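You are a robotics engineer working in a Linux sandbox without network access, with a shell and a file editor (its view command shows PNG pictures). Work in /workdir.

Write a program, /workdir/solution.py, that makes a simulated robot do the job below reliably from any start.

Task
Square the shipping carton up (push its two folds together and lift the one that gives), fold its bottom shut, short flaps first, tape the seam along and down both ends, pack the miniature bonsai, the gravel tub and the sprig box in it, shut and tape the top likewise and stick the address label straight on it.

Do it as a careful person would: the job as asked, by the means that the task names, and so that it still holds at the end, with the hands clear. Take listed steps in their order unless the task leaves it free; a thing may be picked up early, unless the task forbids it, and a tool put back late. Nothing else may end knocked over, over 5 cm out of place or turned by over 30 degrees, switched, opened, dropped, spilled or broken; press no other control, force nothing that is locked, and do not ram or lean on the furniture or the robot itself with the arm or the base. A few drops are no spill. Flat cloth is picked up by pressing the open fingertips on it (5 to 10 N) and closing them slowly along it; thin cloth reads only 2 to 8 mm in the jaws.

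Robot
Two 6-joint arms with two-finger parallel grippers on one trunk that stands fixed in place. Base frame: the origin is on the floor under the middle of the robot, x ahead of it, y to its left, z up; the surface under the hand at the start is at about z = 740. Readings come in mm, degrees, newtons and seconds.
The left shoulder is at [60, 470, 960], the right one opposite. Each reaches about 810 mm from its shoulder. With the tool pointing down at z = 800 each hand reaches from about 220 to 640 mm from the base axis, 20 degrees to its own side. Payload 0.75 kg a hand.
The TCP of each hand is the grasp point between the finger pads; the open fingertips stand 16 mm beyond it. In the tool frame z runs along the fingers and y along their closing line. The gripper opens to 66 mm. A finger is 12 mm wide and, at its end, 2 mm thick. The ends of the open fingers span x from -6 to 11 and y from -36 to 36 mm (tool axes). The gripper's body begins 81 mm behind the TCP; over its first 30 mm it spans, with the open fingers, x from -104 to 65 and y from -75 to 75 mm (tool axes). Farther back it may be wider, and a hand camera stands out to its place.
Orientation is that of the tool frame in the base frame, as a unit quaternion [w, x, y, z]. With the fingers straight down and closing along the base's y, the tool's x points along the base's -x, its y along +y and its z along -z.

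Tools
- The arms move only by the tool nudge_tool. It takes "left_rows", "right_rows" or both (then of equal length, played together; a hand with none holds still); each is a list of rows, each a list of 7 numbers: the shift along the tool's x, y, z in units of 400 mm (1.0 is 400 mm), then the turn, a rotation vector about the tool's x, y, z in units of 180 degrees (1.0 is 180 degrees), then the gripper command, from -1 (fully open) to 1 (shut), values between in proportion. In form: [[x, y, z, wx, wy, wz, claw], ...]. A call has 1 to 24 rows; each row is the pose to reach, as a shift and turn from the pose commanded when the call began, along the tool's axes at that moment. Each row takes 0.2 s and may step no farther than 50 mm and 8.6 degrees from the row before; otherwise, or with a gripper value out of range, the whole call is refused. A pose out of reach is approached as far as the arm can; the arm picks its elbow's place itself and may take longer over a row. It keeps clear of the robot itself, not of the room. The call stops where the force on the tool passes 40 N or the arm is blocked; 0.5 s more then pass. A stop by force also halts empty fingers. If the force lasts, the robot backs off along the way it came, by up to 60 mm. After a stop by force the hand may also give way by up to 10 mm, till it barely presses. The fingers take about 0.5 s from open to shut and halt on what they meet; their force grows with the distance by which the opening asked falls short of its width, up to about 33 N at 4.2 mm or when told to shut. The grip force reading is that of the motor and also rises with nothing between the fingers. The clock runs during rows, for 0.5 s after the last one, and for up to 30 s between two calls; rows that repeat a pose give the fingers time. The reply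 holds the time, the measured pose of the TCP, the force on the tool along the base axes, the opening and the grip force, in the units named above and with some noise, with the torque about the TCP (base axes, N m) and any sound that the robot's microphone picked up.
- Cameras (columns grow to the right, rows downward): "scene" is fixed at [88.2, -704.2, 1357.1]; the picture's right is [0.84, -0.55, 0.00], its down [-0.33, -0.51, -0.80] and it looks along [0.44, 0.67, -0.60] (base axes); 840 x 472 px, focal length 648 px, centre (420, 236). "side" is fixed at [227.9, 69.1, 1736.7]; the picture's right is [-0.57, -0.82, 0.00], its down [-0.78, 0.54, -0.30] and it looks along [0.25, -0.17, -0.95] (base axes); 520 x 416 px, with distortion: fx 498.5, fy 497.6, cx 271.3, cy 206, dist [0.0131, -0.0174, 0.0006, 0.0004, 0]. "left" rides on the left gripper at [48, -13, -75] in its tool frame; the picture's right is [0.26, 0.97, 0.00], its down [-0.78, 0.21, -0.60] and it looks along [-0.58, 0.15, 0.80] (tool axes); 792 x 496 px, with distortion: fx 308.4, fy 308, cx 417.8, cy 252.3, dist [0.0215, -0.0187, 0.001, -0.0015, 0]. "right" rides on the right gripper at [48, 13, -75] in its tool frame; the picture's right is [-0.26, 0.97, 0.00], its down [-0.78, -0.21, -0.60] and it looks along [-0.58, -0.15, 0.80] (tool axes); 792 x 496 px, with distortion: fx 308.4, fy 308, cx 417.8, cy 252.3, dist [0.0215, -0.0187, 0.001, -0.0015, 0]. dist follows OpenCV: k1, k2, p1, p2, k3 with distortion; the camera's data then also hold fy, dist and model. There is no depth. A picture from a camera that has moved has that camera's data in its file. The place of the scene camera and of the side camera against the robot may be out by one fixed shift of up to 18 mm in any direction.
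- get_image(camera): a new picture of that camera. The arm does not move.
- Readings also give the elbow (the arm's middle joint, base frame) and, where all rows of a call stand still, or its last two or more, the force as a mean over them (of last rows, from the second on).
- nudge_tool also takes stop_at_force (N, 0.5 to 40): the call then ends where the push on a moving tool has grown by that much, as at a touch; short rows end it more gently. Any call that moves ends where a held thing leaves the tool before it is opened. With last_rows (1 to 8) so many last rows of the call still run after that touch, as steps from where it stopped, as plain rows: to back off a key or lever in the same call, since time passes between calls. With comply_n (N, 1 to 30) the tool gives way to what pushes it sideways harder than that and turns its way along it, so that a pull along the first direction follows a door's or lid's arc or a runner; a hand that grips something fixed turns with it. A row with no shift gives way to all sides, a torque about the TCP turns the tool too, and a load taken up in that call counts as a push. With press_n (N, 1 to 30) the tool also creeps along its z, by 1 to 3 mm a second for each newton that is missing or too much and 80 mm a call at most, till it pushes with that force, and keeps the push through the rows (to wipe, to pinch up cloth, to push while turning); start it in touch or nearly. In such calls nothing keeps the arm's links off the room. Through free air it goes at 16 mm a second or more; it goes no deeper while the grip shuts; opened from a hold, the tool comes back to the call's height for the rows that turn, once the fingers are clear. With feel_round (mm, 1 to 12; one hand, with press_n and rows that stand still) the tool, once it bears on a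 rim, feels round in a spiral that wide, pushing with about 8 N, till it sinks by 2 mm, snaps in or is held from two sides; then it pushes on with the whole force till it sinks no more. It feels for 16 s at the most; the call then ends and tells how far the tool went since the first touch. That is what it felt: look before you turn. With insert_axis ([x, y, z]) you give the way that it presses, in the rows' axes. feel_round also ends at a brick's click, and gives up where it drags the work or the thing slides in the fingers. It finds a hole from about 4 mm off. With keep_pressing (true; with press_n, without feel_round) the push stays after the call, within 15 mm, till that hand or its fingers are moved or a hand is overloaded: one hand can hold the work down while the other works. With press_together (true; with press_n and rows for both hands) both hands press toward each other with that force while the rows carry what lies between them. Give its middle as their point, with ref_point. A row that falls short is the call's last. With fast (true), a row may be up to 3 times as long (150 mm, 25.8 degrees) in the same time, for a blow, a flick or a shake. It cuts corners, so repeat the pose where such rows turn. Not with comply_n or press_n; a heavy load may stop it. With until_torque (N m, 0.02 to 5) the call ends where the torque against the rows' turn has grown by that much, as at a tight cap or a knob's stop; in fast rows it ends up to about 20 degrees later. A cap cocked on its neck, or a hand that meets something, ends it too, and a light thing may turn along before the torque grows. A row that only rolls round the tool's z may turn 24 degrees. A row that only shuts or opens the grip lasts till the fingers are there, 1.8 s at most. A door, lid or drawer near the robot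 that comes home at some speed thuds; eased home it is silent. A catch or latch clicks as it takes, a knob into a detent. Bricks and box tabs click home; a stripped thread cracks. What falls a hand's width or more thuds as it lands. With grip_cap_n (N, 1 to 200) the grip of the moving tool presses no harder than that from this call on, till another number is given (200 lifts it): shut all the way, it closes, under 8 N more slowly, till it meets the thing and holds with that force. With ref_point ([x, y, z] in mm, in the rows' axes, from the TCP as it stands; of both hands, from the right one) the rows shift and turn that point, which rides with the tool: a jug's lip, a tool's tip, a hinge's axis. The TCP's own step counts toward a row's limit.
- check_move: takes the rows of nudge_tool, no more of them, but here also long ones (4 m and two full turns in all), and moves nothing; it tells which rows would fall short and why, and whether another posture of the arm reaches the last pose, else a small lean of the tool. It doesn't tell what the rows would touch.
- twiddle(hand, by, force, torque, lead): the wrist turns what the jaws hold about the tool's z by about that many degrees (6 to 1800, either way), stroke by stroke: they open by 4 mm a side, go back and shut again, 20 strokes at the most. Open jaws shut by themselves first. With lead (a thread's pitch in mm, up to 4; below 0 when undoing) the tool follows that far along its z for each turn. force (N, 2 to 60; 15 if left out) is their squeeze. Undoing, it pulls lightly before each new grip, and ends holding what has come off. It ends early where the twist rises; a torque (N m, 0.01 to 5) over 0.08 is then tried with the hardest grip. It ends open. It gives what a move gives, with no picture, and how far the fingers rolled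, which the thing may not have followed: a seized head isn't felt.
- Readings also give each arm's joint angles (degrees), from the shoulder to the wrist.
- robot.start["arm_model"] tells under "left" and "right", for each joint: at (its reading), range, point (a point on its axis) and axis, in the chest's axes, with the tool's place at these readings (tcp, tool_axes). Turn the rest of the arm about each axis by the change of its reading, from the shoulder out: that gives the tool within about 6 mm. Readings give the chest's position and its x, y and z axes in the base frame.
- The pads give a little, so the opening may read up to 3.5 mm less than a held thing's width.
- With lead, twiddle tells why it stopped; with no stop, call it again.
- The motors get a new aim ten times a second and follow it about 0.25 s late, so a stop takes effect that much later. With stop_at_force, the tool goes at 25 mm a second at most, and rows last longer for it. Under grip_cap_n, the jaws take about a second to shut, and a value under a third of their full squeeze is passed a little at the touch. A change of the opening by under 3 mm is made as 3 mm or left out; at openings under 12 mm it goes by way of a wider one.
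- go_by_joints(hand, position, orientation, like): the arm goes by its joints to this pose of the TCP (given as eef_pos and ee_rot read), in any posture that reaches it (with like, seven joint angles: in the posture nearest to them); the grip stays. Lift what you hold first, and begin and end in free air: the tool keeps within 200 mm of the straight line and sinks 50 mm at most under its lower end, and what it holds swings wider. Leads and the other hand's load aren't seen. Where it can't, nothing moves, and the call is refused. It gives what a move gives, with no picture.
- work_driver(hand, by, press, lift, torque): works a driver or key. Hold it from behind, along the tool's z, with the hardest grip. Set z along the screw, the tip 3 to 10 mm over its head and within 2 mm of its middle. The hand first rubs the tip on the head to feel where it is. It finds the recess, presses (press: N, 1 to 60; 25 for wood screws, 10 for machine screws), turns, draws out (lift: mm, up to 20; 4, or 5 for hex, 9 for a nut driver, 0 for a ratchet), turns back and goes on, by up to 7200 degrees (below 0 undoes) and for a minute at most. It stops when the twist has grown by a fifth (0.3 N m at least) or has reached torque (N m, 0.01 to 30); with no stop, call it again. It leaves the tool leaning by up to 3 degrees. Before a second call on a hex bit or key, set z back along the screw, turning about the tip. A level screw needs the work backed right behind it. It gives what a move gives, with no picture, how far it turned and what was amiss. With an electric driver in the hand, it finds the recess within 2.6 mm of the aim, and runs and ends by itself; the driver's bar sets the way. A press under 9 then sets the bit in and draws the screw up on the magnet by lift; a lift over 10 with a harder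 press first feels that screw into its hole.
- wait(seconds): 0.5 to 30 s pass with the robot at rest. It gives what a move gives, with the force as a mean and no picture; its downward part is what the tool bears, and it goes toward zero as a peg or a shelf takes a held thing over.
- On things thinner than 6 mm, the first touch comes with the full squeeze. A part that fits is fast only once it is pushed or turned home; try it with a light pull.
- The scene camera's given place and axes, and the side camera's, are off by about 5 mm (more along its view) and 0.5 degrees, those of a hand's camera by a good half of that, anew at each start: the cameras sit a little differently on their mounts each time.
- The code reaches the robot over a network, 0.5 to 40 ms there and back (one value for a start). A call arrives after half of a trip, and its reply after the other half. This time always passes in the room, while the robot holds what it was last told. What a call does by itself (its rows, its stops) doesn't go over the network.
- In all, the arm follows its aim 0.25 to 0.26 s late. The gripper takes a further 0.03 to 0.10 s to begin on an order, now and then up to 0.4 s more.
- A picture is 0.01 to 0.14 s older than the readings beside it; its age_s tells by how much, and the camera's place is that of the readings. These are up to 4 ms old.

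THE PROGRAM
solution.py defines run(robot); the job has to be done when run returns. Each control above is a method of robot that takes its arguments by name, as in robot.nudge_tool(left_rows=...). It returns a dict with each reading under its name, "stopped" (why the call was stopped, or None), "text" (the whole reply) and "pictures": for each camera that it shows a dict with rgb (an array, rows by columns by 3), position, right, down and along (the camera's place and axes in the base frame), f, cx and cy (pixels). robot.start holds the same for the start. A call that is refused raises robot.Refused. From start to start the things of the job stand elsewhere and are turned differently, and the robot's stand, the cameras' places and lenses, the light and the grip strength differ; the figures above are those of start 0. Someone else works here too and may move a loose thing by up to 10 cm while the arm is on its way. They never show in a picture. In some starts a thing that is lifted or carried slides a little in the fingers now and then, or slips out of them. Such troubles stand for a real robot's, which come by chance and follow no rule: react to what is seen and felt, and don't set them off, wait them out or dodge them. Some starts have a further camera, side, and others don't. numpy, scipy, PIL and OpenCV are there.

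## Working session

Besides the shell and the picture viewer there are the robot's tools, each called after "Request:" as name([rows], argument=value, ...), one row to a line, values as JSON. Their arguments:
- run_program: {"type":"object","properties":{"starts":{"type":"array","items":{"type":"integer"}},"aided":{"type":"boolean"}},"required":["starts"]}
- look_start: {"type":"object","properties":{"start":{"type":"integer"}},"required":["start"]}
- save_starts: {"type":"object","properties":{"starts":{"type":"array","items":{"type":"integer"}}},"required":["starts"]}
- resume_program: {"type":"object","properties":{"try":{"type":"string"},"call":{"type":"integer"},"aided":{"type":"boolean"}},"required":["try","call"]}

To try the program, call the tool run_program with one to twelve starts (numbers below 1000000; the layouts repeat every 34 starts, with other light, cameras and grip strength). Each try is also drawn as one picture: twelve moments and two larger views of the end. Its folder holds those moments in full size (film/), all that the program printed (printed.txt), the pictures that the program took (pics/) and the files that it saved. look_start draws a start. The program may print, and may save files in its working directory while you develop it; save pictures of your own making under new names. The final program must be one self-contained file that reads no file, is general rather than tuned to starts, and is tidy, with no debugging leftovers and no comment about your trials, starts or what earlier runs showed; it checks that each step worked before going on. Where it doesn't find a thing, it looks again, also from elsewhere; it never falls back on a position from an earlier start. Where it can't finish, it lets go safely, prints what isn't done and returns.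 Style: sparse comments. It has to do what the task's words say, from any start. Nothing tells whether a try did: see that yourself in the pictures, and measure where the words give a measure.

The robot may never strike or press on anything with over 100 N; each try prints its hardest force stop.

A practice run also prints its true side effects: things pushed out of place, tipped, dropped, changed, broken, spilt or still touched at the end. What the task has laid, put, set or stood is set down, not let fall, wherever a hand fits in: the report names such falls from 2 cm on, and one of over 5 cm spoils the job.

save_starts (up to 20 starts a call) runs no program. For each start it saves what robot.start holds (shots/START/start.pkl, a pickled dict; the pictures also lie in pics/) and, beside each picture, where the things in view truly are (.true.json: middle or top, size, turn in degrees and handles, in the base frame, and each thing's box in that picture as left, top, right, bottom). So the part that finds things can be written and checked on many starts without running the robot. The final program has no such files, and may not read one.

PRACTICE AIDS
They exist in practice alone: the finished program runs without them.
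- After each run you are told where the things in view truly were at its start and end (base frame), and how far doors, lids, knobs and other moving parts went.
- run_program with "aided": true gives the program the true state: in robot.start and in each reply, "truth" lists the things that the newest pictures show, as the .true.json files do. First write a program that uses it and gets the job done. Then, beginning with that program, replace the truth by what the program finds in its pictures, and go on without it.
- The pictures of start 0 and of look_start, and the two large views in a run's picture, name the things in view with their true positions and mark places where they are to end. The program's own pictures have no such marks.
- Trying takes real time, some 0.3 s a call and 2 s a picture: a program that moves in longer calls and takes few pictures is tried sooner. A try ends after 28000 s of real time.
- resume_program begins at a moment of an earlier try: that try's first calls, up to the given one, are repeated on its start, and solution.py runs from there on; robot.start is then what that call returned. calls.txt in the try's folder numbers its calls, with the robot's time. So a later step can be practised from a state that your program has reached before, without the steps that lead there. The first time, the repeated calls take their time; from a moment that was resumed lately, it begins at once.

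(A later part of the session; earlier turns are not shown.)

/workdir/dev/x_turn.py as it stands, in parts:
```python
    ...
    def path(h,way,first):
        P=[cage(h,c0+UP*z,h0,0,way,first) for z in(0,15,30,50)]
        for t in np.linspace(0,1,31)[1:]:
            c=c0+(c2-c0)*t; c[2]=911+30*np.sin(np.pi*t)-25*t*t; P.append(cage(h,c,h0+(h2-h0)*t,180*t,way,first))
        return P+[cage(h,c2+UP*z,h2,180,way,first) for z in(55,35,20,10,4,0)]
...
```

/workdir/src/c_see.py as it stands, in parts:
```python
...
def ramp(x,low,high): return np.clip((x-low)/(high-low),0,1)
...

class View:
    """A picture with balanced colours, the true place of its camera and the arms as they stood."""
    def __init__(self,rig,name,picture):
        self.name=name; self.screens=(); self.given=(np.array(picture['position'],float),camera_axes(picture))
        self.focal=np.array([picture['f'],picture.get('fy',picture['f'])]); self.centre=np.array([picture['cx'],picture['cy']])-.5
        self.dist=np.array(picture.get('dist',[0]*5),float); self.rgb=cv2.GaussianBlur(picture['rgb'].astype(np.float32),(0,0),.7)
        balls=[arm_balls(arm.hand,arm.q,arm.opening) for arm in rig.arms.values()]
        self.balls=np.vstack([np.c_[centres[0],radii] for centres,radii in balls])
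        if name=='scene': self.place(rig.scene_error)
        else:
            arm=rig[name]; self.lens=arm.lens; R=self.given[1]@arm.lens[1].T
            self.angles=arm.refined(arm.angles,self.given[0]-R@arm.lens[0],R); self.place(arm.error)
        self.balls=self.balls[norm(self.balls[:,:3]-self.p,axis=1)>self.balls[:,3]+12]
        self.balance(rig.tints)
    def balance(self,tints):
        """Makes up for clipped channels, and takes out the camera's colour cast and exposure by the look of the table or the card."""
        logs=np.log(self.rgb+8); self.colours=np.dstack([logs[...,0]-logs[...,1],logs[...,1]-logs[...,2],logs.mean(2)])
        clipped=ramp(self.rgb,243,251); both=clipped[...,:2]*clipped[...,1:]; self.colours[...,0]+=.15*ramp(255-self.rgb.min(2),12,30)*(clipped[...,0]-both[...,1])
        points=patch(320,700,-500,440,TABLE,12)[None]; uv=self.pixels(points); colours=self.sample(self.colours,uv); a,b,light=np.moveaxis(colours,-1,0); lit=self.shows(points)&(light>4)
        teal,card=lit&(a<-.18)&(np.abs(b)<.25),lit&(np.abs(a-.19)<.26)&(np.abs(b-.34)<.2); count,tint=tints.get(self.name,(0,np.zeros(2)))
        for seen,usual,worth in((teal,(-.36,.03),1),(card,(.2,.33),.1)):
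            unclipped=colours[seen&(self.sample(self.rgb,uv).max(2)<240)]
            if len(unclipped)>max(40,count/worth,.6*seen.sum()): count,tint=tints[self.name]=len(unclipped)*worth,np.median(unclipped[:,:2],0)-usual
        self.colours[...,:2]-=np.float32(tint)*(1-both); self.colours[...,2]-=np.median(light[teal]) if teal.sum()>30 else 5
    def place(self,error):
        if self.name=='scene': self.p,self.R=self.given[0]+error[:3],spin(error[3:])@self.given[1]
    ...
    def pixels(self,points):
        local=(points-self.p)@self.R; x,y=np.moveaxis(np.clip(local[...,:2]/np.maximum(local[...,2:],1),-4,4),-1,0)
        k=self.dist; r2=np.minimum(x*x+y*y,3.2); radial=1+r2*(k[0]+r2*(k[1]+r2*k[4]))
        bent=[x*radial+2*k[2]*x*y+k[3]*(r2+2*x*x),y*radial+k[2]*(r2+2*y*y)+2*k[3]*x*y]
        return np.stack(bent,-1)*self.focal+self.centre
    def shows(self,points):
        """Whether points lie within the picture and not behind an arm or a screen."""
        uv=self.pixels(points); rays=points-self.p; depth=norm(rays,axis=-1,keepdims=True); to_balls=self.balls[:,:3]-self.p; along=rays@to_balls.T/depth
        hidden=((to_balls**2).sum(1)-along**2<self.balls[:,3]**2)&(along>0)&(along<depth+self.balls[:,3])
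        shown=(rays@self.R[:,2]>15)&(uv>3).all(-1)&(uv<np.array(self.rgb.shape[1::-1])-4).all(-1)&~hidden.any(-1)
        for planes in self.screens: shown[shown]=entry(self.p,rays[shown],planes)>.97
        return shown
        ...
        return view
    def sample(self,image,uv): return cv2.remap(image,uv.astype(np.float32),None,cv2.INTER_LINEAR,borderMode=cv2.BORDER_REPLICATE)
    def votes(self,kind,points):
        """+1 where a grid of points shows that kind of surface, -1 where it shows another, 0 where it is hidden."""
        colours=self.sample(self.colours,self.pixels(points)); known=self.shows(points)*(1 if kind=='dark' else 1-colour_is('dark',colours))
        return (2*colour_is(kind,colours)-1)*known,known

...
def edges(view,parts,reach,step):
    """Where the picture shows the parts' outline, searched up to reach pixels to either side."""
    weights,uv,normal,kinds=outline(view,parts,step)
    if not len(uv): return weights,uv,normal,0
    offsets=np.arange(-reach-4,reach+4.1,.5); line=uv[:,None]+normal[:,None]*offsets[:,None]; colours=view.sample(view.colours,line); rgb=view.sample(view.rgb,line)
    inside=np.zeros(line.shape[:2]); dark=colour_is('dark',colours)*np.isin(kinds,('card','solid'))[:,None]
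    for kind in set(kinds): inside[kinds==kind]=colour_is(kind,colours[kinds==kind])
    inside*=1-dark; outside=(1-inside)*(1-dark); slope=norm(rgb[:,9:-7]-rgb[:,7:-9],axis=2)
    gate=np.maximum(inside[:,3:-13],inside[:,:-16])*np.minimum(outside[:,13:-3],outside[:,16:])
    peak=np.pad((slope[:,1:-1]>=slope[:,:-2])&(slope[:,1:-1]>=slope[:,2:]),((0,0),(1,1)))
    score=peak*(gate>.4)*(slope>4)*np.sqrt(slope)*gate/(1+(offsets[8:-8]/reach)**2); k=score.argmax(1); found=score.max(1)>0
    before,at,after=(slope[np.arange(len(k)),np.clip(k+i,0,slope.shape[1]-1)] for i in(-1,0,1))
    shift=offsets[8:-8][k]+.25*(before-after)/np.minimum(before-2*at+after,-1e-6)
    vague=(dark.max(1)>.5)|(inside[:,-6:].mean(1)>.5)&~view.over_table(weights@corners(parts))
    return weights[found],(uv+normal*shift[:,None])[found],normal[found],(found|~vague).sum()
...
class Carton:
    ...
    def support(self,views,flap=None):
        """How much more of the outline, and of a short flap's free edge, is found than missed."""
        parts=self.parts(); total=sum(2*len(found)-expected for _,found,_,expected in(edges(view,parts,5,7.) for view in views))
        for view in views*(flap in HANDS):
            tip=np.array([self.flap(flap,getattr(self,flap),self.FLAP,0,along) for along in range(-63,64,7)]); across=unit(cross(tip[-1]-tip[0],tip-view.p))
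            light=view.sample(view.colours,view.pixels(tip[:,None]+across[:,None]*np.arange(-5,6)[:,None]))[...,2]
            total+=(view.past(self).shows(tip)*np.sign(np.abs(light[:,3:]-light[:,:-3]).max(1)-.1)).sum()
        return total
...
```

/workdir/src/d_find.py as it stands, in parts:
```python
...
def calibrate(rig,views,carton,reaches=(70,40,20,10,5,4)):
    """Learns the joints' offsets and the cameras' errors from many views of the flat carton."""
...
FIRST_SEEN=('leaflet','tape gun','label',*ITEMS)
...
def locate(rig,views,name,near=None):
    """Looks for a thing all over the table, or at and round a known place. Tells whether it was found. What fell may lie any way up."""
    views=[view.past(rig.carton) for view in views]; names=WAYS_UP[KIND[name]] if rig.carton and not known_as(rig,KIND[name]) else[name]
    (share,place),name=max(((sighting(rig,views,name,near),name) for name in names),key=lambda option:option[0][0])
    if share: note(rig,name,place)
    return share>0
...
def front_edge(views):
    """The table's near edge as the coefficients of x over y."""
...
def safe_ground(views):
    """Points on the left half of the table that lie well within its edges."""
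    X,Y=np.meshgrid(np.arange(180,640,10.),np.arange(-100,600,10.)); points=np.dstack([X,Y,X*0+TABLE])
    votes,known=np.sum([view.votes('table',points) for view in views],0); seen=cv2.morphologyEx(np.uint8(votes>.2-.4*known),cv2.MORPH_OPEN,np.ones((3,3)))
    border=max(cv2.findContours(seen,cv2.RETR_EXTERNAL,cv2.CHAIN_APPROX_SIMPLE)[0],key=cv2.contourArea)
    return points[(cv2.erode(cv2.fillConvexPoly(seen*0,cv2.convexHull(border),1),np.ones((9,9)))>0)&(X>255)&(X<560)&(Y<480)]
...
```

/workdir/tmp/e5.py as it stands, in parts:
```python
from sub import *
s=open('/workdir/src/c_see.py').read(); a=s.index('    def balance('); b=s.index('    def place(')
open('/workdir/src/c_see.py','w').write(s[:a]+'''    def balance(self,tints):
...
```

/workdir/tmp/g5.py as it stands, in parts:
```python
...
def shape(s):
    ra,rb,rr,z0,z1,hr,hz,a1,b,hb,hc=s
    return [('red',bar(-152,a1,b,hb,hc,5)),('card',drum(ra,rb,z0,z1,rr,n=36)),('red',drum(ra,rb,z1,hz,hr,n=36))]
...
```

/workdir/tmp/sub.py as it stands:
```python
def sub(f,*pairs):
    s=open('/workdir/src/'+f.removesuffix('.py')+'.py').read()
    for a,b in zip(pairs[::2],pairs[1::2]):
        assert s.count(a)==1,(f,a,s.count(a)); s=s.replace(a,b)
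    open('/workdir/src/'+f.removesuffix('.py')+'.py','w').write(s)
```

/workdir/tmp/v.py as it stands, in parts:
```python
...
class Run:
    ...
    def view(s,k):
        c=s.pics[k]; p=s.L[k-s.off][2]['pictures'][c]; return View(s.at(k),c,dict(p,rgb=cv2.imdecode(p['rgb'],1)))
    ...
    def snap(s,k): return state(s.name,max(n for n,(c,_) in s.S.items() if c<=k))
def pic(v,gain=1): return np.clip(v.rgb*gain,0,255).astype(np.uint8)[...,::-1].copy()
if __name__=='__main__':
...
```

```bash
cd /workdir; cp -r src bak/src_1000; ./out 134 'Trouble|:[0-9]+ |Not done|packed, taped' 150; grep -h "^==" runs/134_start233/out.txt; for d in runs/134_*; do grep "^== 17" $d/out.txt; done
```

```text
# runs/134_start232
Trouble in the step "make room for the carton": stopped in row 7 (left hand): the held thing left the tool; the commanded pose is now the measured one
make_room:892 park:883 play:207 check:217
The carton is packed, taped and labelled.
# runs/134_start233
The carton is packed, taped and labelled.
# runs/134_start235
Trouble in the step "tape the bottom": the carton has slid out of reach
Trouble in the step "pack the gravel tub": the gravel tub was missed
pack:1428 take:817
The carton is packed, taped and labelled.
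# runs/134_start236
Trouble in the step "make room for the carton": the gravel tub has slipped out
make_room:892 park:883 play:207 check:217
Trouble in the step "put the tape gun back again": stopped in row 13 (right hand): the held thing left the tool; the commanded pose is now the measure
put_gun:1208 travel:294 play:207 check:217
The carton is packed, taped and labelled.
# runs/134_start237
The carton is packed, taped and labelled.
# runs/134_start238
Trouble in the step "make room for the carton": the sprig box has slipped out
make_room:892 park:883 move:224 play:207 check:217
The carton is packed, taped and labelled.
# runs/134_start239
The carton is packed, taped and labelled.
# runs/134_start240
The carton is packed, taped and labelled.
# runs/134_start241
Trouble in the step "make room for the carton": the gravel tub was missed
make_room:892 park:882 take:817
The carton is packed, taped and labelled.
# runs/134_start242
The carton is packed, taped and labelled.
# runs/134_start243
Trouble in the step "pack the sprig box": the sprig box has slipped out
pack:1429 move:224 play:207 check:217
The carton is packed, taped and labelled.
# runs/134_start244
The carton is packed, taped and labelled.
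== 0 find the things #0 rss 90 cpu 0
== 1 make room for the carton #57 rss 401 cpu 20
== 2 open the carton #95 rss 401 cpu 22
== 3 stand it up #191 rss 401 cpu 47
== 4 square it #208 rss 401 cpu 48
== 5 fold the bottom flaps #230 rss 401 cpu 49
== 6 tape the bottom #349 rss 401 cpu 58
== 7 put the tape gun back #539 rss 401 cpu 64
== 8 turn the carton over #548 rss 401 cpu 64
== 9 spread the top flaps #581 rss 401 cpu 82
== 10 pack the sprig box #615 rss 401 cpu 103
== 11 pack the gravel tub #642 rss 401 cpu 104
== 12 pack the bonsai #674 rss 401 cpu 105
== 13 fold the top flaps #706 rss 401 cpu 107
== 14 tape the top #820 rss 401 cpu 115
== 15 put the tape gun back again #1013 rss 401 cpu 120
== 16 stick the label on #1023 rss 401 cpu 121
== 17 move the hands clear #1091 rss 401 cpu 123
== 17 move the hands clear #1140 rss 378 cpu 105
== 17 move the hands clear #1091 rss 401 cpu 123
== 17 move the hands clear #1271 rss 425 cpu 122
== 17 move the hands clear #1214 rss 391 cpu 243
== 17 move the hands clear #1082 rss 392 cpu 112
== 17 move the hands clear #1080 rss 429 cpu 126
== 17 move the hands clear #1121 rss 407 cpu 116
== 17 move the hands clear #1066 rss 425 cpu 104
== 17 move the hands clear #1073 rss 421 cpu 128
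== 17 move the hands clear #1096 rss 425 cpu 123
== 17 move the hands clear #1136 rss 419 cpu 121
== 17 move the hands clear #1065 rss 425 cpu 105
```

```bash
cd /workdir && grep -n "\.rgb\|\.colours" src/*.py | grep -v "^src/c_see" | cut -c1-260; ./out 134_start236 '' 170 | sed -n '/== 15/,/== 16/p'
```

```text
src/d_find.py:138:        colours=view.sample(view.colours,view.pixels(points)); votes=votes+view.shows(points)*(2*colour_is('table',colours)+colour_is('card',colours)-1)
== 15 put the tape gun back again #1025 rss 391 cpu 157
Trouble in the step "put the tape gun back again": stopped in row 13 (right hand): the held thing left the tool; the commanded pose is now the measured one
put_gun:1208 travel:294 play:207 check:217
1049 review <373,-175,-49.6 s90.4B 95,95,88,90> 90 |T 375,-177 y-50 t90 kt90 ft90 lt90 lw89 rt90
1054 not found tape gun 409,-597,102 -23 409,-597,102 0 3,3,3 |T 573,-630,767 y133 t176
1057 not found tape gun 250,-595,18 0 250,-595,18 0 10,10,8 |T 573,-630,767 y133 t176
1060 right gun overturned gun 572,-626,133 501,-594,35
1070 opening 22
1078 not found tape gun 621,-724,126 -0.6 621,-724,126 0 1.1,1.2,2.2 |T 501,-598,767 y35 t176
1093 right gun overturned gun 503,-593,35 503,-593,35
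1103 opening 22
1126 gun 482,-576,33 50,0 |T 482,-579,769 y33 t0
1133 opening 22
1135 grip -42,-17.2,1.5,49,0.1,0.1
1147 gun back -0.2,-0.4,-0.3 |T 502,-598,769 y34 t0
== 16 stick the label on #1147 rss 391 cpu 241
```

```bash
cd /workdir/tmp && cat > s3.py <<'E'
import sys; sys.path.insert(0,'/workdir/tmp'); from v import *
import re,resource
R=Run(sys.argv[1]); rig=R.rig; n0=int(next(l for l in R.out if ' share ' in l).split()[0]); n1=R.S[1][0]; rig.tints={}; rig.scene_error=np.zeros(6)
for a in rig.arms.values(): a.error=np.zeros(18)
ks=[k for k in R.pics if 7<k<=n0]; ks=ks[:1]+ks[-16:]; views=[R.view(k) for k in ks]
flat,share=calibrate(rig,views,R.snap(100).carton); print(round(share,4),np.round([flat.x,flat.y,flat.head],2),rig['left'].error[:6].round(3))
views+=[R.view(k) for k in R.pics if n0<k<=n1]; rig.carton=None; rig.things={}; rig.places={}; rig.edge=front_edge(views); rig.ground=safe_ground(views)
print([np.round(rig.places[name],1).tolist() if locate(rig,views,name) else name for name in FIRST_SEEN],len(rig.ground),rig.edge,resource.getrusage(0).ru_maxrss>>10)
E
cd .. ; python3 tmp/s3.py 134_start233 | tail -2; cd tmp; python3 - <<'E'
from sub import sub
sub('c_see.py','''
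class View:''','''
class Raster:
    """An image that is kept as short integers and read between its pixels."""
    def __init__(self,image): self.unit=np.float32(np.abs(image).max()/32000+1e-9); self.pixels=np.int16(image/self.unit)
    def __call__(self,uv): return self.unit*cv2.remap(self.pixels,uv.astype(np.float32),None,cv2.INTER_LINEAR,borderMode=cv2.BORDER_REPLICATE)

class View:''',
"; self.rgb=cv2.GaussianBlur(picture['rgb'].astype(np.float32),(0,0),.7)\n","; self.size=np.array(picture['rgb'].shape[1::-1])\n",
"        self.balance(rig.tints)\n    def balance(self,tints):","        rgb=cv2.GaussianBlur(picture['rgb'].astype(np.float32),(0,0),.7); self.rgb=Raster(rgb); self.colours=Raster(self.balanced(rgb,rig.tints))\n    def balanced(self,rgb,tints):",
"logs=np.log(self.rgb+8); self.colours=np.dstack","logs=np.log(rgb+8); image=np.dstack",
"clipped=ramp(self.rgb,243,251); both=clipped[...,:2]*clipped[...,1:]; self.colours[...,0]+=.15*ramp(255-self.rgb.min(2),12,30)","clipped=ramp(rgb,243,251); both=clipped[...,:2]*clipped[...,1:]; image[...,0]+=.15*ramp(255-rgb.min(2),12,30)",
"colours=self.sample(self.colours,uv); a,b,light","colours=Raster(image)(uv); a,b,light",
"(self.sample(self.rgb,uv).max(2)<240)","(self.rgb(uv).max(2)<240)",
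"self.colours[...,:2]-=np.float32(tint)*(1-both); self.colours[...,2]-=np.median(light[teal]) if teal.sum()>30 else 5\n","image[...,:2]-=np.float32(tint)*(1-both); image[...,2]-=np.median(light[teal]) if teal.sum()>30 else 5\n        return image\n",
"(uv<np.array(self.rgb.shape[1::-1])-4)","(uv<self.size-4)",
"    def sample(self,image,uv): return cv2.remap(image,uv.astype(np.float32),None,cv2.INTER_LINEAR,borderMode=cv2.BORDER_REPLICATE)\n","",
"colours=self.sample(self.colours,self.pixels(points))","colours=self.colours(self.pixels(points))",
"colours=view.sample(view.colours,line); rgb=view.sample(view.rgb,line)","colours=view.colours(line); rgb=view.rgb(line)",
"light=view.sample(view.colours,view.pixels(","light=view.colours(view.pixels(")
sub('d_find.py',"colours=view.sample(view.colours,view.pixels(points))","colours=view.colours(view.pixels(points))")
E
cd ..; grep -n "sample\|\.rgb" src/*.py | cut -c1-200; sed -i 's/np.clip(v.rgb\*gain/np.clip(v.rgb.pixels*v.rgb.unit*gain/' tmp/v.py; python3 tmp/s3.py 134_start233 | tail -2
```

```text
0.9382 [419.8 -91.  -95. ] [ 0.6 -0.1  0.1 -3.1  0.1 -2.3]
[[816.6, -140.1, -89.6], [471.5, -451.0, 10.5], [556.2, 226.4, -89.4], [320.7, 247.6, 75.3], [290.1, 62.7, 0.0], [387.3, 83.4, -0.0]] 1161 [ -0.  254.2] 477
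src/c_see.py:37:        rgb=cv2.GaussianBlur(picture['rgb'].astype(np.float32),(0,0),.7); self.rgb=Raster(rgb); self.colours=Raster(self.balanced(rgb,rig.tints))
src/c_see.py:45:            unclipped=colours[seen&(self.rgb(uv).max(2)<240)]
src/c_see.py:125:    offsets=np.arange(-reach-4,reach+4.1,.5); line=uv[:,None]+normal[:,None]*offsets[:,None]; colours=view.colours(line); rgb=view.rgb(line)
0.9395 [419.7 -91.  -95. ] [ 0.6 -0.1  0.1 -3.1  0.1 -2.3]
[[816.5, -140.2, -89.6], [471.3, -451.0, 10.5], [556.2, 226.3, -89.5], [320.7, 247.6, 75.2], [290.1, 62.7, 0.0], [387.3, 83.3, -0.0]] 1161 [ -0.  253.7] 382
```

View /workdir/runs/134_start236/film.png

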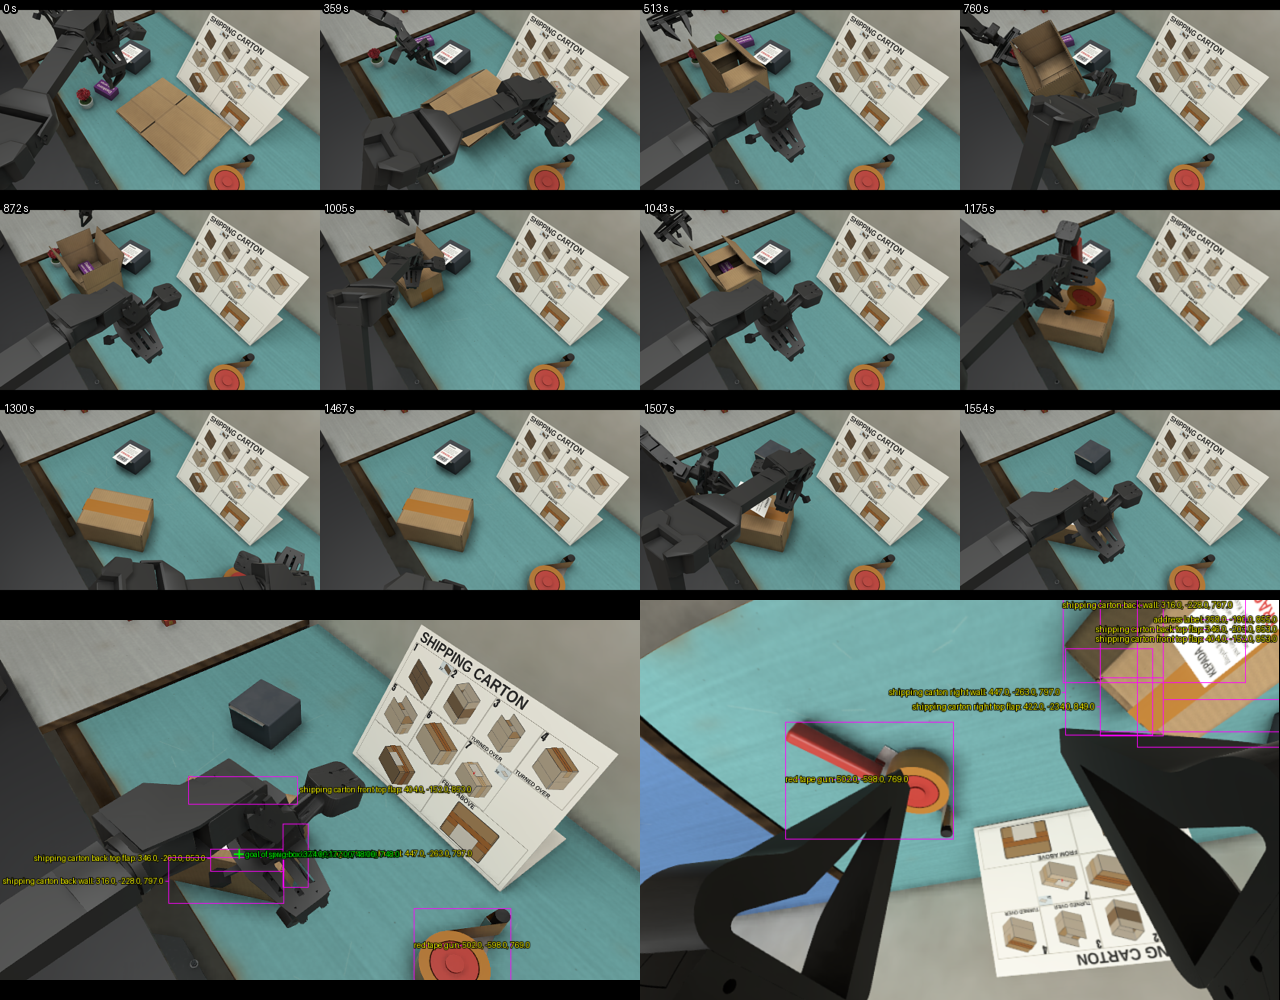

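```bash
cd /workdir && ./bd && cat src/i_tape.py
```

```text
#: Taping
ROLLER=np.array([144,-50,0.])
GUN_GRIP=np.array([-42,-17,2,46,0,0.])
GUN_BALLS=np.array([(-130,-17,0,20),(-90,-17,0,20),(41,10,0,62),(100,-20,0,35),(140,-40,0,32)],float)
GUN_FLEX=4.9
ON_TOP=Carton.TOP+12
ON_END=125.5
def tool_on_gun(grip):
    """The tool's pose in the gun's axes, from the grip's position, pitch, roll and yaw."""
    return grip[:3],rz(grip[5])@rx(grip[4])@orient(0,grip[3],180)
def gun_at(pose,grip): (p,R),(q,Q)=pose,tool_on_gun(grip); return p-R@Q.T@q,R@Q.T
def gun_pose(carton,grip,u,z,swing,v=0.):
    """The tool's pose with the roller at a point and the gun swung about the roller's axis."""
    ahead,side=carton.d*cos(swing)-UP*sin(swing),carton.d*sin(swing)+UP*cos(swing); G=np.stack([ahead,side,cross(ahead,side)],1); p,R=tool_on_gun(grip)
    return carton.at(u,v,z)+G@(p-ROLLER),G@R
def stroke_path(carton,grip): return [gun_pose(carton,grip,*key) for key in((150,92,118),(142,12,141),(103,ON_TOP,124),(-10,ON_TOP,90),(-104,ON_TOP,54),(-134,ON_TOP+5,33),(-126,10,32))]
def stroke_move(pitch): return Move('right',lambda carton,_:stroke_path(carton,np.r_[GUN_GRIP[:3],pitch,0,0]),skip=('tape gun',))
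STROKE_MOVES=[stroke_move(33),stroke_move(48)]
def gun_grasp(place,style,up=0.):
    p,R=tool_on_gun(np.array([-42,-17,2,*style,0]))
    return spot(place,29+up)+rz(place[2])@p,rz(place[2])@R
def gun_move(place):
    styles=sorted(product(range(45,86,5),(0,-6,6,-12,12,-18,18)),key=lambda style:2*abs(style[0]-51)+abs(style[1]))
    return Move('right',lambda _,style:[gun_grasp(place,style,up) for up in(80,0,150)],styles,50,GUNS,3)
def gun_style(rig,place): return gun_move(place).best(rig,rig.carton,2)[1]
def close_on_handle(rig,pose,force=200):
    rig.move('right',*above(pose,35)); rig.settle('right'); rig.move('right',*pose,step=12); rig.settle('right'); rig.grip(['right'],0,5+4*(force<30),force); DBG('opening',rig['right'].opening)
    if not 10<rig['right'].opening<30: rig.grip(['right'],50); raise Trouble('the tape gun was missed')
def hold_gun(rig,grip):
    p,R=tool_on_gun(grip); rig.gun=grip; rig['right'].hold('tape gun',np.c_[(GUN_BALLS[:,:3]-p)@R,GUN_BALLS[:,3]])
def see_grip(rig):
    """Sees how the gun sits in the fingers, which give under its weight and under a push."""
    pose=rig['right'].pose; parts=[(kind,prism-UP*29) for kind,prism in THINGS['tape gun'].parts]; view,=rig.look('right'); view.balls=view.balls[:0]
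    grip,share,_=fit([view],lambda grip:placed(parts,*gun_at(pose,grip)),rig.gun*[1,1,1,1,0,1],(3,2,2,8,.3,4),(60,40,20,10,5,4),4.)
    if share<.35: raise Trouble('the tape gun does not sit in the hand')
    hold_gun(rig,grip)
def take_gun(rig):
    place,style=close_in(rig,'right','tape gun',lambda place:gun_style(rig,place),lambda place,style:gun_move(place).path(None,style),50); DBG('gun',place,style,TRUE('tape gun'))
    close_on_handle(rig,gun_grasp(place,style)); hold_gun(rig,np.r_[GUN_GRIP[:3],style[0]-6,0,0]); del rig.things['tape gun']
    if rig.gun_home is None or 'tape gun' not in rig.astray and norm((place-rig.gun_home)[:2])>35: rig.gun_home=place
    rig.astray.add('tape gun'); rig['right'].exert(UP*3); rig.move('right',*gun_grasp(place,style,90),step=12); see_grip(rig); DBG('grip',rig.gun); rig.move('right',*gun_grasp(place,style,150),step=15)
def put_gun(rig):
    """Lays the tape gun down where it was taken from, unless it lies there."""
    right=rig['right']; place=rig.gun_home
    if 'tape gun' not in rig.astray: return
    if not right.held: take_gun(rig)
    style=gun_style(rig,place); rig.travel('right',gun_grasp(place,style,150),None,[gun_grasp(place,style)]); right.exert(UP*3); rig.move('right',*gun_grasp(place,style,30),step=15); rig.settle('right')
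    right.exert(); rig.move('right',*gun_grasp(place,style,-2),step=8); right.hold(None); rig.grip(['right'],46); note(rig,'tape gun',place); rig.move('right',*gun_grasp(place,style,80))
    if not locate(rig,rig.look('right','scene'),'tape gun',place): find(rig,'tape gun',('right',))
    off=rig.places['tape gun']-place; DBG('gun back',off,TRUE('tape gun'))
    if norm(off[:2])>28 or abs(off[2])>15: raise Trouble('the tape gun is not back in its place')
    rig.astray.remove('tape gun')
def handle_pose(name,place,x,style): return spot(place,28)+rz(place[2])@[x,17 if name=='overturned gun' else -17,0],orient(place[2],*style)
def skimming(poses): return [above(poses[0],80),*poses,above(poses[-1],80)]
def slide_move(name,place,way):
    shares=np.linspace(0,1,int(max(norm(way[:2])/15,abs(way[2])/6))+2)
    return Move('right',lambda _,style:skimming([handle_pose(name,place+way*t,-68,style) for t in shares]),list(product((90,75,105,62,118),(180,0))),50,GUNS,99)
def tow_move(name,place,way):
    """Fingertips pressed on the roll draw the gun along, or pull it over if it stands on edge."""
    start=spot(place,58)+rz(place[2])@[37,5,0]; gap=50
    if name in ON_EDGE: start=spot(place,54)+rz(place[2])@THINGS[name].parts[1][1].mean((0,1))+unit(way)*10; gap=14
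    head=bearing(start-shoulder('right')); shares=np.linspace(0,1,int(norm(way)/10)+2)
    return Move('right',lambda _,style:skimming([(*by_tip(start+way*t,orient(head,*style)),gap) for t in shares]),list(product((70,55,85,40),(0,180))),50,GUNS,99)
def press_on_roll(rig,pose):
    rig.move('right',*above(pose,12)); rig.settle('right'); rig['right'].exert(-UP*7); rig.move('right',*pose,step=5)
def roll_move(place):
    """Raises the handle's end until the gun hangs in line with the fingers, rolls it half round and lowers it."""
    def path(_,style):
        pitch,roll,way=style; p,R=handle_pose('overturned gun',place,-128,(pitch,roll))
        arc=[p+272*(level(place[2])*(1-cos(angle))+UP*sin(angle)) for angle in np.linspace(0,pitch,16)]
        return skimming([*((point,R) for point in arc),*((arc[-1]+UP*12,R@rz(way*turn)) for turn in range(0,181,12)),*((point,R@rz(180)) for point in arc[::-1])])
    return Move('right',path,list(product((62,70,55),(180,0),(1,-1))),50,GUNS,99)
def workable(rig,name,place):
    """Whether a gun lying there can be rolled over or, if it is the right way up, be taken for taping."""
    rating,style=(gun_move if name=='tape gun' else roll_move)(place).best(rig,rig.carton,2)
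    return rating>0 and(name!='tape gun' or style[0]<=55)
def righting(rig,name,place):
    """The next thing to do with a fallen gun: lay it flat, roll it over, or bring it nearer to a better place. Returns the path, the way to take hold and the goal."""
    if name=='overturned gun' and workable(rig,name,place): move=roll_move(place); return move.path(None,move.best(rig,rig.carton,2)[1]),partial(close_on_handle,force=14),place
    outline=corners(THINGS[name].parts)[::3]; x,y,head=rig.gun_home
    def room(way): return min(block_gap(thing,outline@rz((place+way)[2]).T+spot(place+way)).min() for other,thing in rig.things.items() if other not in GUNS)
    whole=[np.r_[goal[:2]-place[:2],wrap(goal[2]-place[2])] for goal in map(np.array,product((min(x,510),470),(y,-545),(head,30,-30))) if workable(rig,name,goal)]
    whole+=[way-[0,0,360*np.sign(way[2])] for way in whole]+[way*[1,1,.5] for way in whole]
    turning=[way*share for share in(1,.6,.3) for way in whole]; straight=[way*[1,1,0] for way in turning if norm(way[:2])>20]
    if name in ON_EDGE: turning,straight=[],sorted((level(place[2]+side)*80 for side in(-90,90)),key=lambda way:norm((place+way-rig.gun_home)[:2]))+straight
    for way,mover,take_hold in[*((way,slide_move,close_on_handle) for way in turning),*((way,tow_move,press_on_roll) for way in straight)]:
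        if min(room(way*t) for t in np.linspace(0,1,12))<min(5,room(0*way)-3): continue
        move=mover(name,place,way); rating,style=move.best(rig,rig.carton,2)
        if rating>-1: return move.path(None,style),take_hold,place+way
    raise Trouble('the fallen tape gun is out of reach')
def right_gun(rig):
    """Gets a gun that has fallen to where it can be taken, and the right way up."""
    for _ in range(9):
        name=known_as(rig,'tape gun')
        if name=='tape gun' and workable(rig,name,rig.places[name]): return
        place,_=close_in(rig,'right',name,lambda place:righting(rig,name,place),lambda place,planned:planned[0],50); path,take_hold,goal=righting(rig,name,place); DBG('right gun',name,place,goal)
        go(rig,'right',path,50); take_hold(rig,path[1]); del rig.things[name]; rig.places['tape gun']=goal
        rig.play({'right':path[2:-1]}); rig['right'].exert(); rig.grip(['right'],50); rig.move('right',*path[-1]); find(rig,'tape gun',('right',))
    raise Trouble('the tape gun does not lie where it can be taken')
class Stroke:
    """Leads the gun's roller through keys: u, z, the gun's swing, and the push along u and z."""
    def __init__(self,rig,key): self.rig,self.key=rig,key; self.trim=self.torque=self.seen_under=np.zeros(3); rig.heard=''
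    @property
    def rips(self): return self.rig.heard.count('rip')
    @property
    def flex(self): return spin((self.torque-self.seen_under)*GUN_FLEX)
    @property
    def roller(self):
        carton=self.rig.carton; p,R=self.rig['right'].pose; centre,axes=gun_at((p,self.flex.T@R),self.rig.gun)
        return (centre+axes@ROLLER-carton.mid)@rz(carton.head)
    def look(self):
        see_grip(self.rig); self.seen_under=self.torque; DBG(self.key,'rol',self.roller,'grip',self.rig.gun,'trim',self.trim,'rips',self.rips,'snap'*('snap' in self.rig.heard))
    def through(self,*keys,step=7.):
        rig=self.rig; carton,right=rig.carton,rig['right']; keys=np.array([self.key,*keys],float); self.key=keys[-1]; steps=np.abs(np.diff(keys,axis=0))
        rows=np.r_[0,np.cumsum(np.max([norm(steps[:,:2],axis=1)/step,steps[:,2]/4,norm(steps[:,3:],axis=1)/4.1],0)+1e-6)]; marks=np.linspace(0,rows[-1],int(rows[-1])+2)[1:]
        for u,z,swing,along,upward in zip(*(np.interp(marks,rows,column) for column in keys.T)):
            p,R=gun_pose(carton,rig.gun,u,z,swing); force=carton.d*along+UP*upward; self.torque=cross(carton.at(u,0,z)-p,force)/1000; free=[along==0,True,upward==0]
            right.exert(force+UP*3,self.torque); rig.play({'right':[(p+rz(carton.head)@(self.trim*free),self.flex@R)]})
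            self.trim=np.clip(self.trim+.4*([u,0,z]-self.roller),-8,8)*free
            if norm(right.miss)>26: raise Trouble('the tape gun is stuck')
    def land(self,way,target,outward,normal):
        """The strip must go on right behind an edge, so the roller is set down there with care. Tells whether it did."""
        before=self.rips; swing=way[-1][2]; outward,normal=np.array(outward),np.array(normal)
        for inward in(0,6):
            point=target-outward*inward; self.through(*way,(*(point+normal*9),swing,0,0)); self.look(); self.through((*(point+normal*3),swing,0,0))
            for out,push in((0,2),(0,4),(0,6),(0,8),(3,8),(6,8),(9,8)):
                self.through((*(point+outward*out),swing,*-normal*push)); self.look()
                if (self.roller[::2]-point)@normal<-13: break
                if self.rips>before: return True
        return False
def steady(rig,down,along):
    left=rig['left']; left.exert(rig.carton.d*along-UP*down); rig.play({'left':[left.aim]})
def tape_first_end(rig,stroke):
    """The roller also feels whether the carton has given way."""
    steady(rig,12,3); stroke.look(); stroke.through((ON_END,12,141,0,0),(ON_END,12,141,-8,0)); stroke.look(); stroke.through((ON_END,44,131,-8,0),step=5); stroke.look()
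    slid=ON_END-stroke.roller[0]; stroke.through((128,54,129,0,0)); steady(rig,9,0)
    if slid>7: x,y,_=rig.carton.at(3-slid,0,0); expect(rig,rig.carton.but(x=x,y=y))
    return stroke.rips>=2
def tape_seam(rig,stroke):
    """Half way along, the left hand makes room and only steadies the carton."""
    before=stroke.rips; carton,left=rig.carton,rig['left']
    if not stroke.land([(133,ON_TOP+10,124,0,0)],(99,ON_TOP),(1,0),(0,1)): return False
    stroke.through((88,ON_TOP,121,0,-8),step=4); stroke.look(); stroke.through((-10,ON_TOP,91,0,-8),step=5)
    if stroke.rips<before+5: return False
    left.exert(); rig.shift('left',UP*14,step=8); rig.move('left',*press_pose(carton,*ASIDE,15),40,20); rig.move('left',*press_pose(carton,*ASIDE,2)); rig.settle('left')
    left.exert(-UP*10); rig.move('left',*press_pose(carton,*ASIDE))
    for u,swing in((-70,67),(-91,58),(-100,55)): stroke.look(); stroke.through((u,ON_TOP,swing,0,-8),step=5)
    stroke.through((-103,ON_TOP+3,38,0,0)); return stroke.rips>=before+11
def tape_last_end(rig,stroke):
    """Tipping the gun at the bottom brings its blade to the tape."""
    before=stroke.rips; steady(rig,14 if rig.carton.closed_below else 18,-3)
    if not stroke.land([(-134,ON_TOP+5,33,0,0)],(-ON_END,44),(0,1),(-1,0)): return False
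    stroke.through((-ON_END,32,32,8,0),step=4); stroke.look(); stroke.through((-ON_END,12,32,8,0),step=5); stroke.look(); laid=stroke.rips>=before+2 and 'snap' not in rig.heard
    stroke.through((-ON_END,12,56,7,0)); stroke.look(); stroke.through((-142,20,55,0,0),step=30); return laid
def lay_tape(rig):
    """One strip: up the right end, along the seam and down the left end."""
    carton,left,right=rig.carton,rig['left'],rig['right']; stroke=Stroke(rig,(142,12,141,0,0))
    rig.travel('right',gun_pose(carton,rig.gun,150,92,118),None,stroke_path(carton,rig.gun)); right.exert(UP*3); stroke.look()
    rig.move('right',*gun_pose(carton,rig.gun,142,12,141),step=20); rig.settle('right',most=3)
    try:
        if not(tape_first_end(rig,stroke) and tape_seam(rig,stroke) and tape_last_end(rig,stroke)): raise Trouble('the tape did not take')
    finally:
        u,_,swing=stroke.key[:3]
        if right.held:
            right.exert(UP*3)
            for key in((u+8*np.sign(u),ON_TOP+50,max(swing,60)),(150,ON_TOP+110,110)): rig.play({'right':right.toward(*gun_pose(carton,rig.gun,*key))})
        rig.withdraw(left=UP*70-left.aim[1][:,2]*30); left.hold(None)
    if track(rig,('left',),('front','back')).front<80: raise Trouble('the tape does not hold the flaps')
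```

Request:
run_program(starts=[245,246,247,248,249,250,251,252,253,254,255,256], aided=true)

```text
start 245: the program ran to its end; ended at 1284 s after 1063 calls; force stops 0; side effects: none; picture: runs/135_start245/film.png
truly, at the start (base frame, mm): shipping carton middle [450.0, -55.0, 742.0], turned -90.0 degrees; miniature bonsai middle [456.0, 315.0, 783.0], turned -162.0 degrees; shipping carton inside top [400.0, -55.0, 818.0], turned -90.0 degrees; gravel tub middle [312.0, 283.0, 771.0], turned 174.0 degrees; sprig box middle [315.0, 152.0, 757.0], turned -12.0 degrees; address label middle [555.0, 220.0, 815.0], turned -90.0 degrees; shipping carton front bottom flap middle [356.0, -55.0, 742.0], turned to 0.0 degrees (shut 90.0, open 0.0); shipping carton left bottom flap middle [360.0, -20.0, 748.0], turned to 0.0 degrees (shut 90.0, open 0.0); shipping carton back bottom flap middle [356.0, -205.0, 751.0], turned to 0.0 degrees (shut 90.0, open 0.0); shipping carton left wall middle [450.0, -20.0, 748.0], turned to 2.0 degrees (shut 90.0, open 0.0); shipping carton back wall middle [450.0, -205.0, 751.0], turned to 178.0 degrees (shut 90.0, open 0.0); shipping carton left top flap middle [540.0, -20.0, 748.0], turned to 0.0 degrees (shut 90.0, open 0.0); shipping carton front top flap middle [544.0, -55.0, 742.0], turned to 0.0 degrees (shut 90.0, open 0.0); shipping carton back top flap middle [544.0, -205.0, 751.0], turned to 0.0 degrees (shut 90.0, open 0.0); label feeder middle [581.0, 220.0, 777.0], turned -90.0 degrees; red tape gun middle [464.0, -456.0, 769.0], turned 10.0 degrees
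truly, at the end (base frame, mm): shipping carton middle [432.0, -130.0, 797.0], turned -50.0 degrees; miniature bonsai middle [383.0, -190.0, 788.0], turned -10.0 degrees; shipping carton inside top [373.0, -179.0, 748.0], turned -50.0 degrees; gravel tub middle [426.0, -241.0, 778.0], turned -10.0 degrees; sprig box middle [335.0, -134.0, 765.0], turned -50.0 degrees; address label middle [354.0, -190.0, 855.0], turned -140.0 degrees; shipping carton right top flap middle [421.0, -237.0, 849.0], turned to 89.9 degrees (shut 90.0, open 0.0); shipping carton back top flap middle [345.0, -205.0, 853.0], turned to 90.2 degrees (shut 90.0, open 0.0); shipping carton back wall middle [316.0, -230.0, 797.0], turned to 90.7 degrees (shut 90.0, open 0.0); shipping carton right wall middle [446.0, -266.0, 797.0], turned to 89.3 degrees (shut 90.0, open 0.0); red tape gun middle [468.0, -454.0, 769.0], turned 10.0 degrees; shipping carton front top flap middle [403.0, -154.0, 853.0], turned to 90.2 degrees (shut 90.0, open 0.0); shipping carton left top flap middle [327.0, -123.0, 849.0], turned to 89.9 degrees (shut 90.0, open 0.0); shipping carton back bottom flap middle [345.0, -205.0, 742.0], turned to 90.0 degrees (shut 90.0, open 0.0); shipping carton front bottom flap middle [403.0, -154.0, 742.0], turned to 90.0 degrees (shut 90.0, open 0.0); shipping carton left wall middle [302.0, -94.0, 797.0], turned to 89.3 degrees (shut 90.0, open 0.0)
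truly, parts that move: shipping carton front bottom flap turns from 90 (shut) to 0 (open) degrees: 0 at the start, -4.3 to 90.3 on the way, 90 at the end; shipping carton left bottom flap turns from 90 (shut) to 0 (open) degrees: 0 at the start, 0 to 141.1 on the way, 89.7 at the end; shipping carton back bottom flap turns from 90 (shut) to 0 (open) degrees: 0 at the start, -6.3 to 90.3 on the way, 90 at the end; shipping carton left wall turns from 90 (shut) to 0 (open) degrees: 2 at the start, 2 to 135 on the way, 89.3 at the end; shipping carton back wall turns from 90 (shut) to 0 (open) degrees: 178 at the start, 45 to 178 on the way, 90.7 at the end; shipping carton left top flap turns from 90 (shut) to 0 (open) degrees: 0 at the start, 0 to 140.9 on the way, 89.9 at the end; shipping carton front top flap turns from 90 (shut) to 0 (open) degrees: 0 at the start, -45.1 to 90.3 on the way, 90.2 at the end; shipping carton back top flap turns from 90 (shut) to 0 (open) degrees: 0 at the start, -45.2 to 90.3 on the way, 90.2 at the end

start 246: the program ran to its end; ended at 1424 s after 1212 calls; force stops 0; side effects: none; picture: runs/135_start246/film.png
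truly, at the start (base frame, mm): shipping carton middle [420.0, -168.0, 742.0], turned -91.0 degrees; miniature bonsai middle [497.0, 26.0, 783.0], turned -38.0 degrees; shipping carton inside top [371.0, -167.0, 818.0], turned -91.0 degrees; gravel tub middle [311.0, -4.0, 771.0], turned -116.0 degrees; sprig box middle [422.0, 232.0, 757.0], turned 98.0 degrees; address label middle [531.0, 196.0, 815.0], turned -62.0 degrees; shipping carton left bottom flap middle [331.0, -131.0, 748.0], turned to 0.0 degrees (shut 90.0, open 0.0); shipping carton front bottom flap middle [327.0, -166.0, 742.0], turned to 0.0 degrees (shut 90.0, open 0.0); shipping carton left wall middle [421.0, -132.0, 748.0], turned to 2.0 degrees (shut 90.0, open 0.0); shipping carton back bottom flap middle [325.0, -316.0, 751.0], turned to 0.0 degrees (shut 90.0, open 0.0); shipping carton back wall middle [419.0, -317.0, 751.0], turned to 178.0 degrees (shut 90.0, open 0.0); shipping carton left top flap middle [511.0, -134.0, 748.0], turned to 0.0 degrees (shut 90.0, open 0.0); shipping carton front top flap middle [514.0, -169.0, 742.0], turned to 0.0 degrees (shut 90.0, open 0.0); shipping carton right bottom flap middle [328.0, -352.0, 744.0], turned to -0.0 degrees (shut 90.0, open 0.0); shipping carton right wall middle [418.0, -353.0, 744.0], turned to 2.0 degrees (shut 90.0, open 0.0); shipping carton back top flap middle [512.0, -319.0, 751.0], turned to 0.0 degrees (shut 90.0, open 0.0)
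truly, at the end (base frame, mm): shipping carton middle [438.0, -135.0, 797.0], turned -48.0 degrees; miniature bonsai middle [391.0, -195.0, 788.0], turned 148.0 degrees; shipping carton inside top [381.0, -186.0, 748.0], turned -48.0 degrees; gravel tub middle [433.0, -247.0, 778.0], turned 70.0 degrees; sprig box middle [339.0, -143.0, 765.0], turned 132.0 degrees; address label middle [366.0, -200.0, 855.0], turned -138.0 degrees; shipping carton back top flap middle [353.0, -213.0, 853.0], turned to 90.3 degrees (shut 90.0, open 0.0); shipping carton right top flap middle [430.0, -241.0, 849.0], turned to 90.0 degrees (shut 90.0, open 0.0); shipping carton back wall middle [325.0, -238.0, 797.0], turned to 90.6 degrees (shut 90.0, open 0.0); shipping carton right wall middle [456.0, -270.0, 797.0], turned to 89.4 degrees (shut 90.0, open 0.0); shipping carton front top flap middle [410.0, -160.0, 853.0], turned to 90.2 degrees (shut 90.0, open 0.0); shipping carton left top flap middle [332.0, -132.0, 849.0], turned to 90.0 degrees (shut 90.0, open 0.0); shipping carton back bottom flap middle [353.0, -213.0, 742.0], turned to 90.0 degrees (shut 90.0, open 0.0); shipping carton left wall middle [306.0, -103.0, 797.0], turned to 89.4 degrees (shut 90.0, open 0.0); shipping carton front bottom flap middle [410.0, -160.0, 742.0], turned to 90.0 degrees (shut 90.0, open 0.0); label feeder middle [554.0, 208.0, 777.0], turned -62.0 degrees
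truly, parts that move: shipping carton left bottom flap turns from 90 (shut) to 0 (open) degrees: 0 at the start, 0 to 140.8 on the way, 89.7 at the end; shipping carton front bottom flap turns from 90 (shut) to 0 (open) degrees: 0 at the start, -2.5 to 90.3 on the way, 90 at the end; shipping carton left wall turns from 90 (shut) to 0 (open) degrees: 2 at the start, 2 to 135 on the way, 89.4 at the end; shipping carton back bottom flap turns from 90 (shut) to 0 (open) degrees: 0 at the start, -4.9 to 90.3 on the way, 90 at the end; shipping carton back wall turns from 90 (shut) to 0 (open) degrees: 178 at the start, 45 to 178 on the way, 90.6 at the end; shipping carton left top flap turns from 90 (shut) to 0 (open) degrees: 0 at the start, 0 to 141.2 on the way, 90 at the end; shipping carton front top flap turns from 90 (shut) to 0 (open) degrees: 0 at the start, -45.6 to 90.3 on the way, 90.2 at the end; shipping carton right bottom flap turns from 90 (shut) to 0 (open) degrees: -0 at the start, -2.8 to 140.9 on the way, 89.7 at the end

start 247: the program ran to its end; ended at 1352 s after 1142 calls; force stops 0; side effects: none; picture: runs/135_start247/film.png
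truly, at the start (base frame, mm): shipping carton middle [361.0, -144.0, 742.0], turned -88.0 degrees; miniature bonsai middle [442.0, 59.0, 783.0], turned 154.0 degrees; shipping carton inside top [311.0, -145.0, 818.0], turned -88.0 degrees; gravel tub middle [336.0, 252.0, 771.0], turned -30.0 degrees; sprig box middle [340.0, 126.0, 757.0], turned -158.0 degrees; address label middle [506.0, 202.0, 815.0], turned -100.0 degrees; shipping carton left bottom flap middle [270.0, -112.0, 748.0], turned to 0.0 degrees (shut 90.0, open 0.0); label feeder middle [531.0, 197.0, 777.0], turned -100.0 degrees; shipping carton front bottom flap middle [267.0, -147.0, 742.0], turned to 0.0 degrees (shut 90.0, open 0.0); shipping carton left wall middle [360.0, -109.0, 748.0], turned to 2.0 degrees (shut 90.0, open 0.0); shipping carton back bottom flap middle [273.0, -297.0, 751.0], turned to 0.0 degrees (shut 90.0, open 0.0); shipping carton left top flap middle [450.0, -105.0, 748.0], turned to 0.0 degrees (shut 90.0, open 0.0); shipping carton back wall middle [366.0, -293.0, 751.0], turned to 178.0 degrees (shut 90.0, open 0.0); shipping carton front top flap middle [455.0, -140.0, 742.0], turned to 0.0 degrees (shut 90.0, open 0.0); shipping carton right bottom flap middle [278.0, -332.0, 744.0], turned to -0.0 degrees (shut 90.0, open 0.0); shipping carton right wall middle [368.0, -329.0, 744.0], turned to 2.0 degrees (shut 90.0, open 0.0)
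truly, at the end (base frame, mm): shipping carton middle [437.0, -111.0, 797.0], turned -46.0 degrees; miniature bonsai middle [391.0, -173.0, 788.0], turned -22.0 degrees; shipping carton inside top [381.0, -164.0, 748.0], turned -46.0 degrees; gravel tub middle [437.0, -222.0, 778.0], turned 141.0 degrees; sprig box middle [338.0, -120.0, 765.0], turned 131.0 degrees; address label middle [366.0, -181.0, 855.0], turned -136.0 degrees; shipping carton right top flap middle [432.0, -218.0, 849.0], turned to 90.0 degrees (shut 90.0, open 0.0); shipping carton back top flap middle [354.0, -192.0, 853.0], turned to 90.3 degrees (shut 90.0, open 0.0); shipping carton back wall middle [326.0, -218.0, 797.0], turned to 90.6 degrees (shut 90.0, open 0.0); shipping carton right wall middle [459.0, -246.0, 797.0], turned to 89.4 degrees (shut 90.0, open 0.0); shipping carton front top flap middle [409.0, -138.0, 853.0], turned to 90.2 degrees (shut 90.0, open 0.0); red tape gun middle [515.0, -497.0, 769.0], turned 8.0 degrees; shipping carton left top flap middle [331.0, -111.0, 849.0], turned to 90.0 degrees (shut 90.0, open 0.0); shipping carton back bottom flap middle [354.0, -192.0, 742.0], turned to 90.0 degrees (shut 90.0, open 0.0); label feeder middle [531.0, 197.0, 777.0], turned -100.0 degrees; shipping carton left wall middle [304.0, -84.0, 797.0], turned to 89.4 degrees (shut 90.0, open 0.0)
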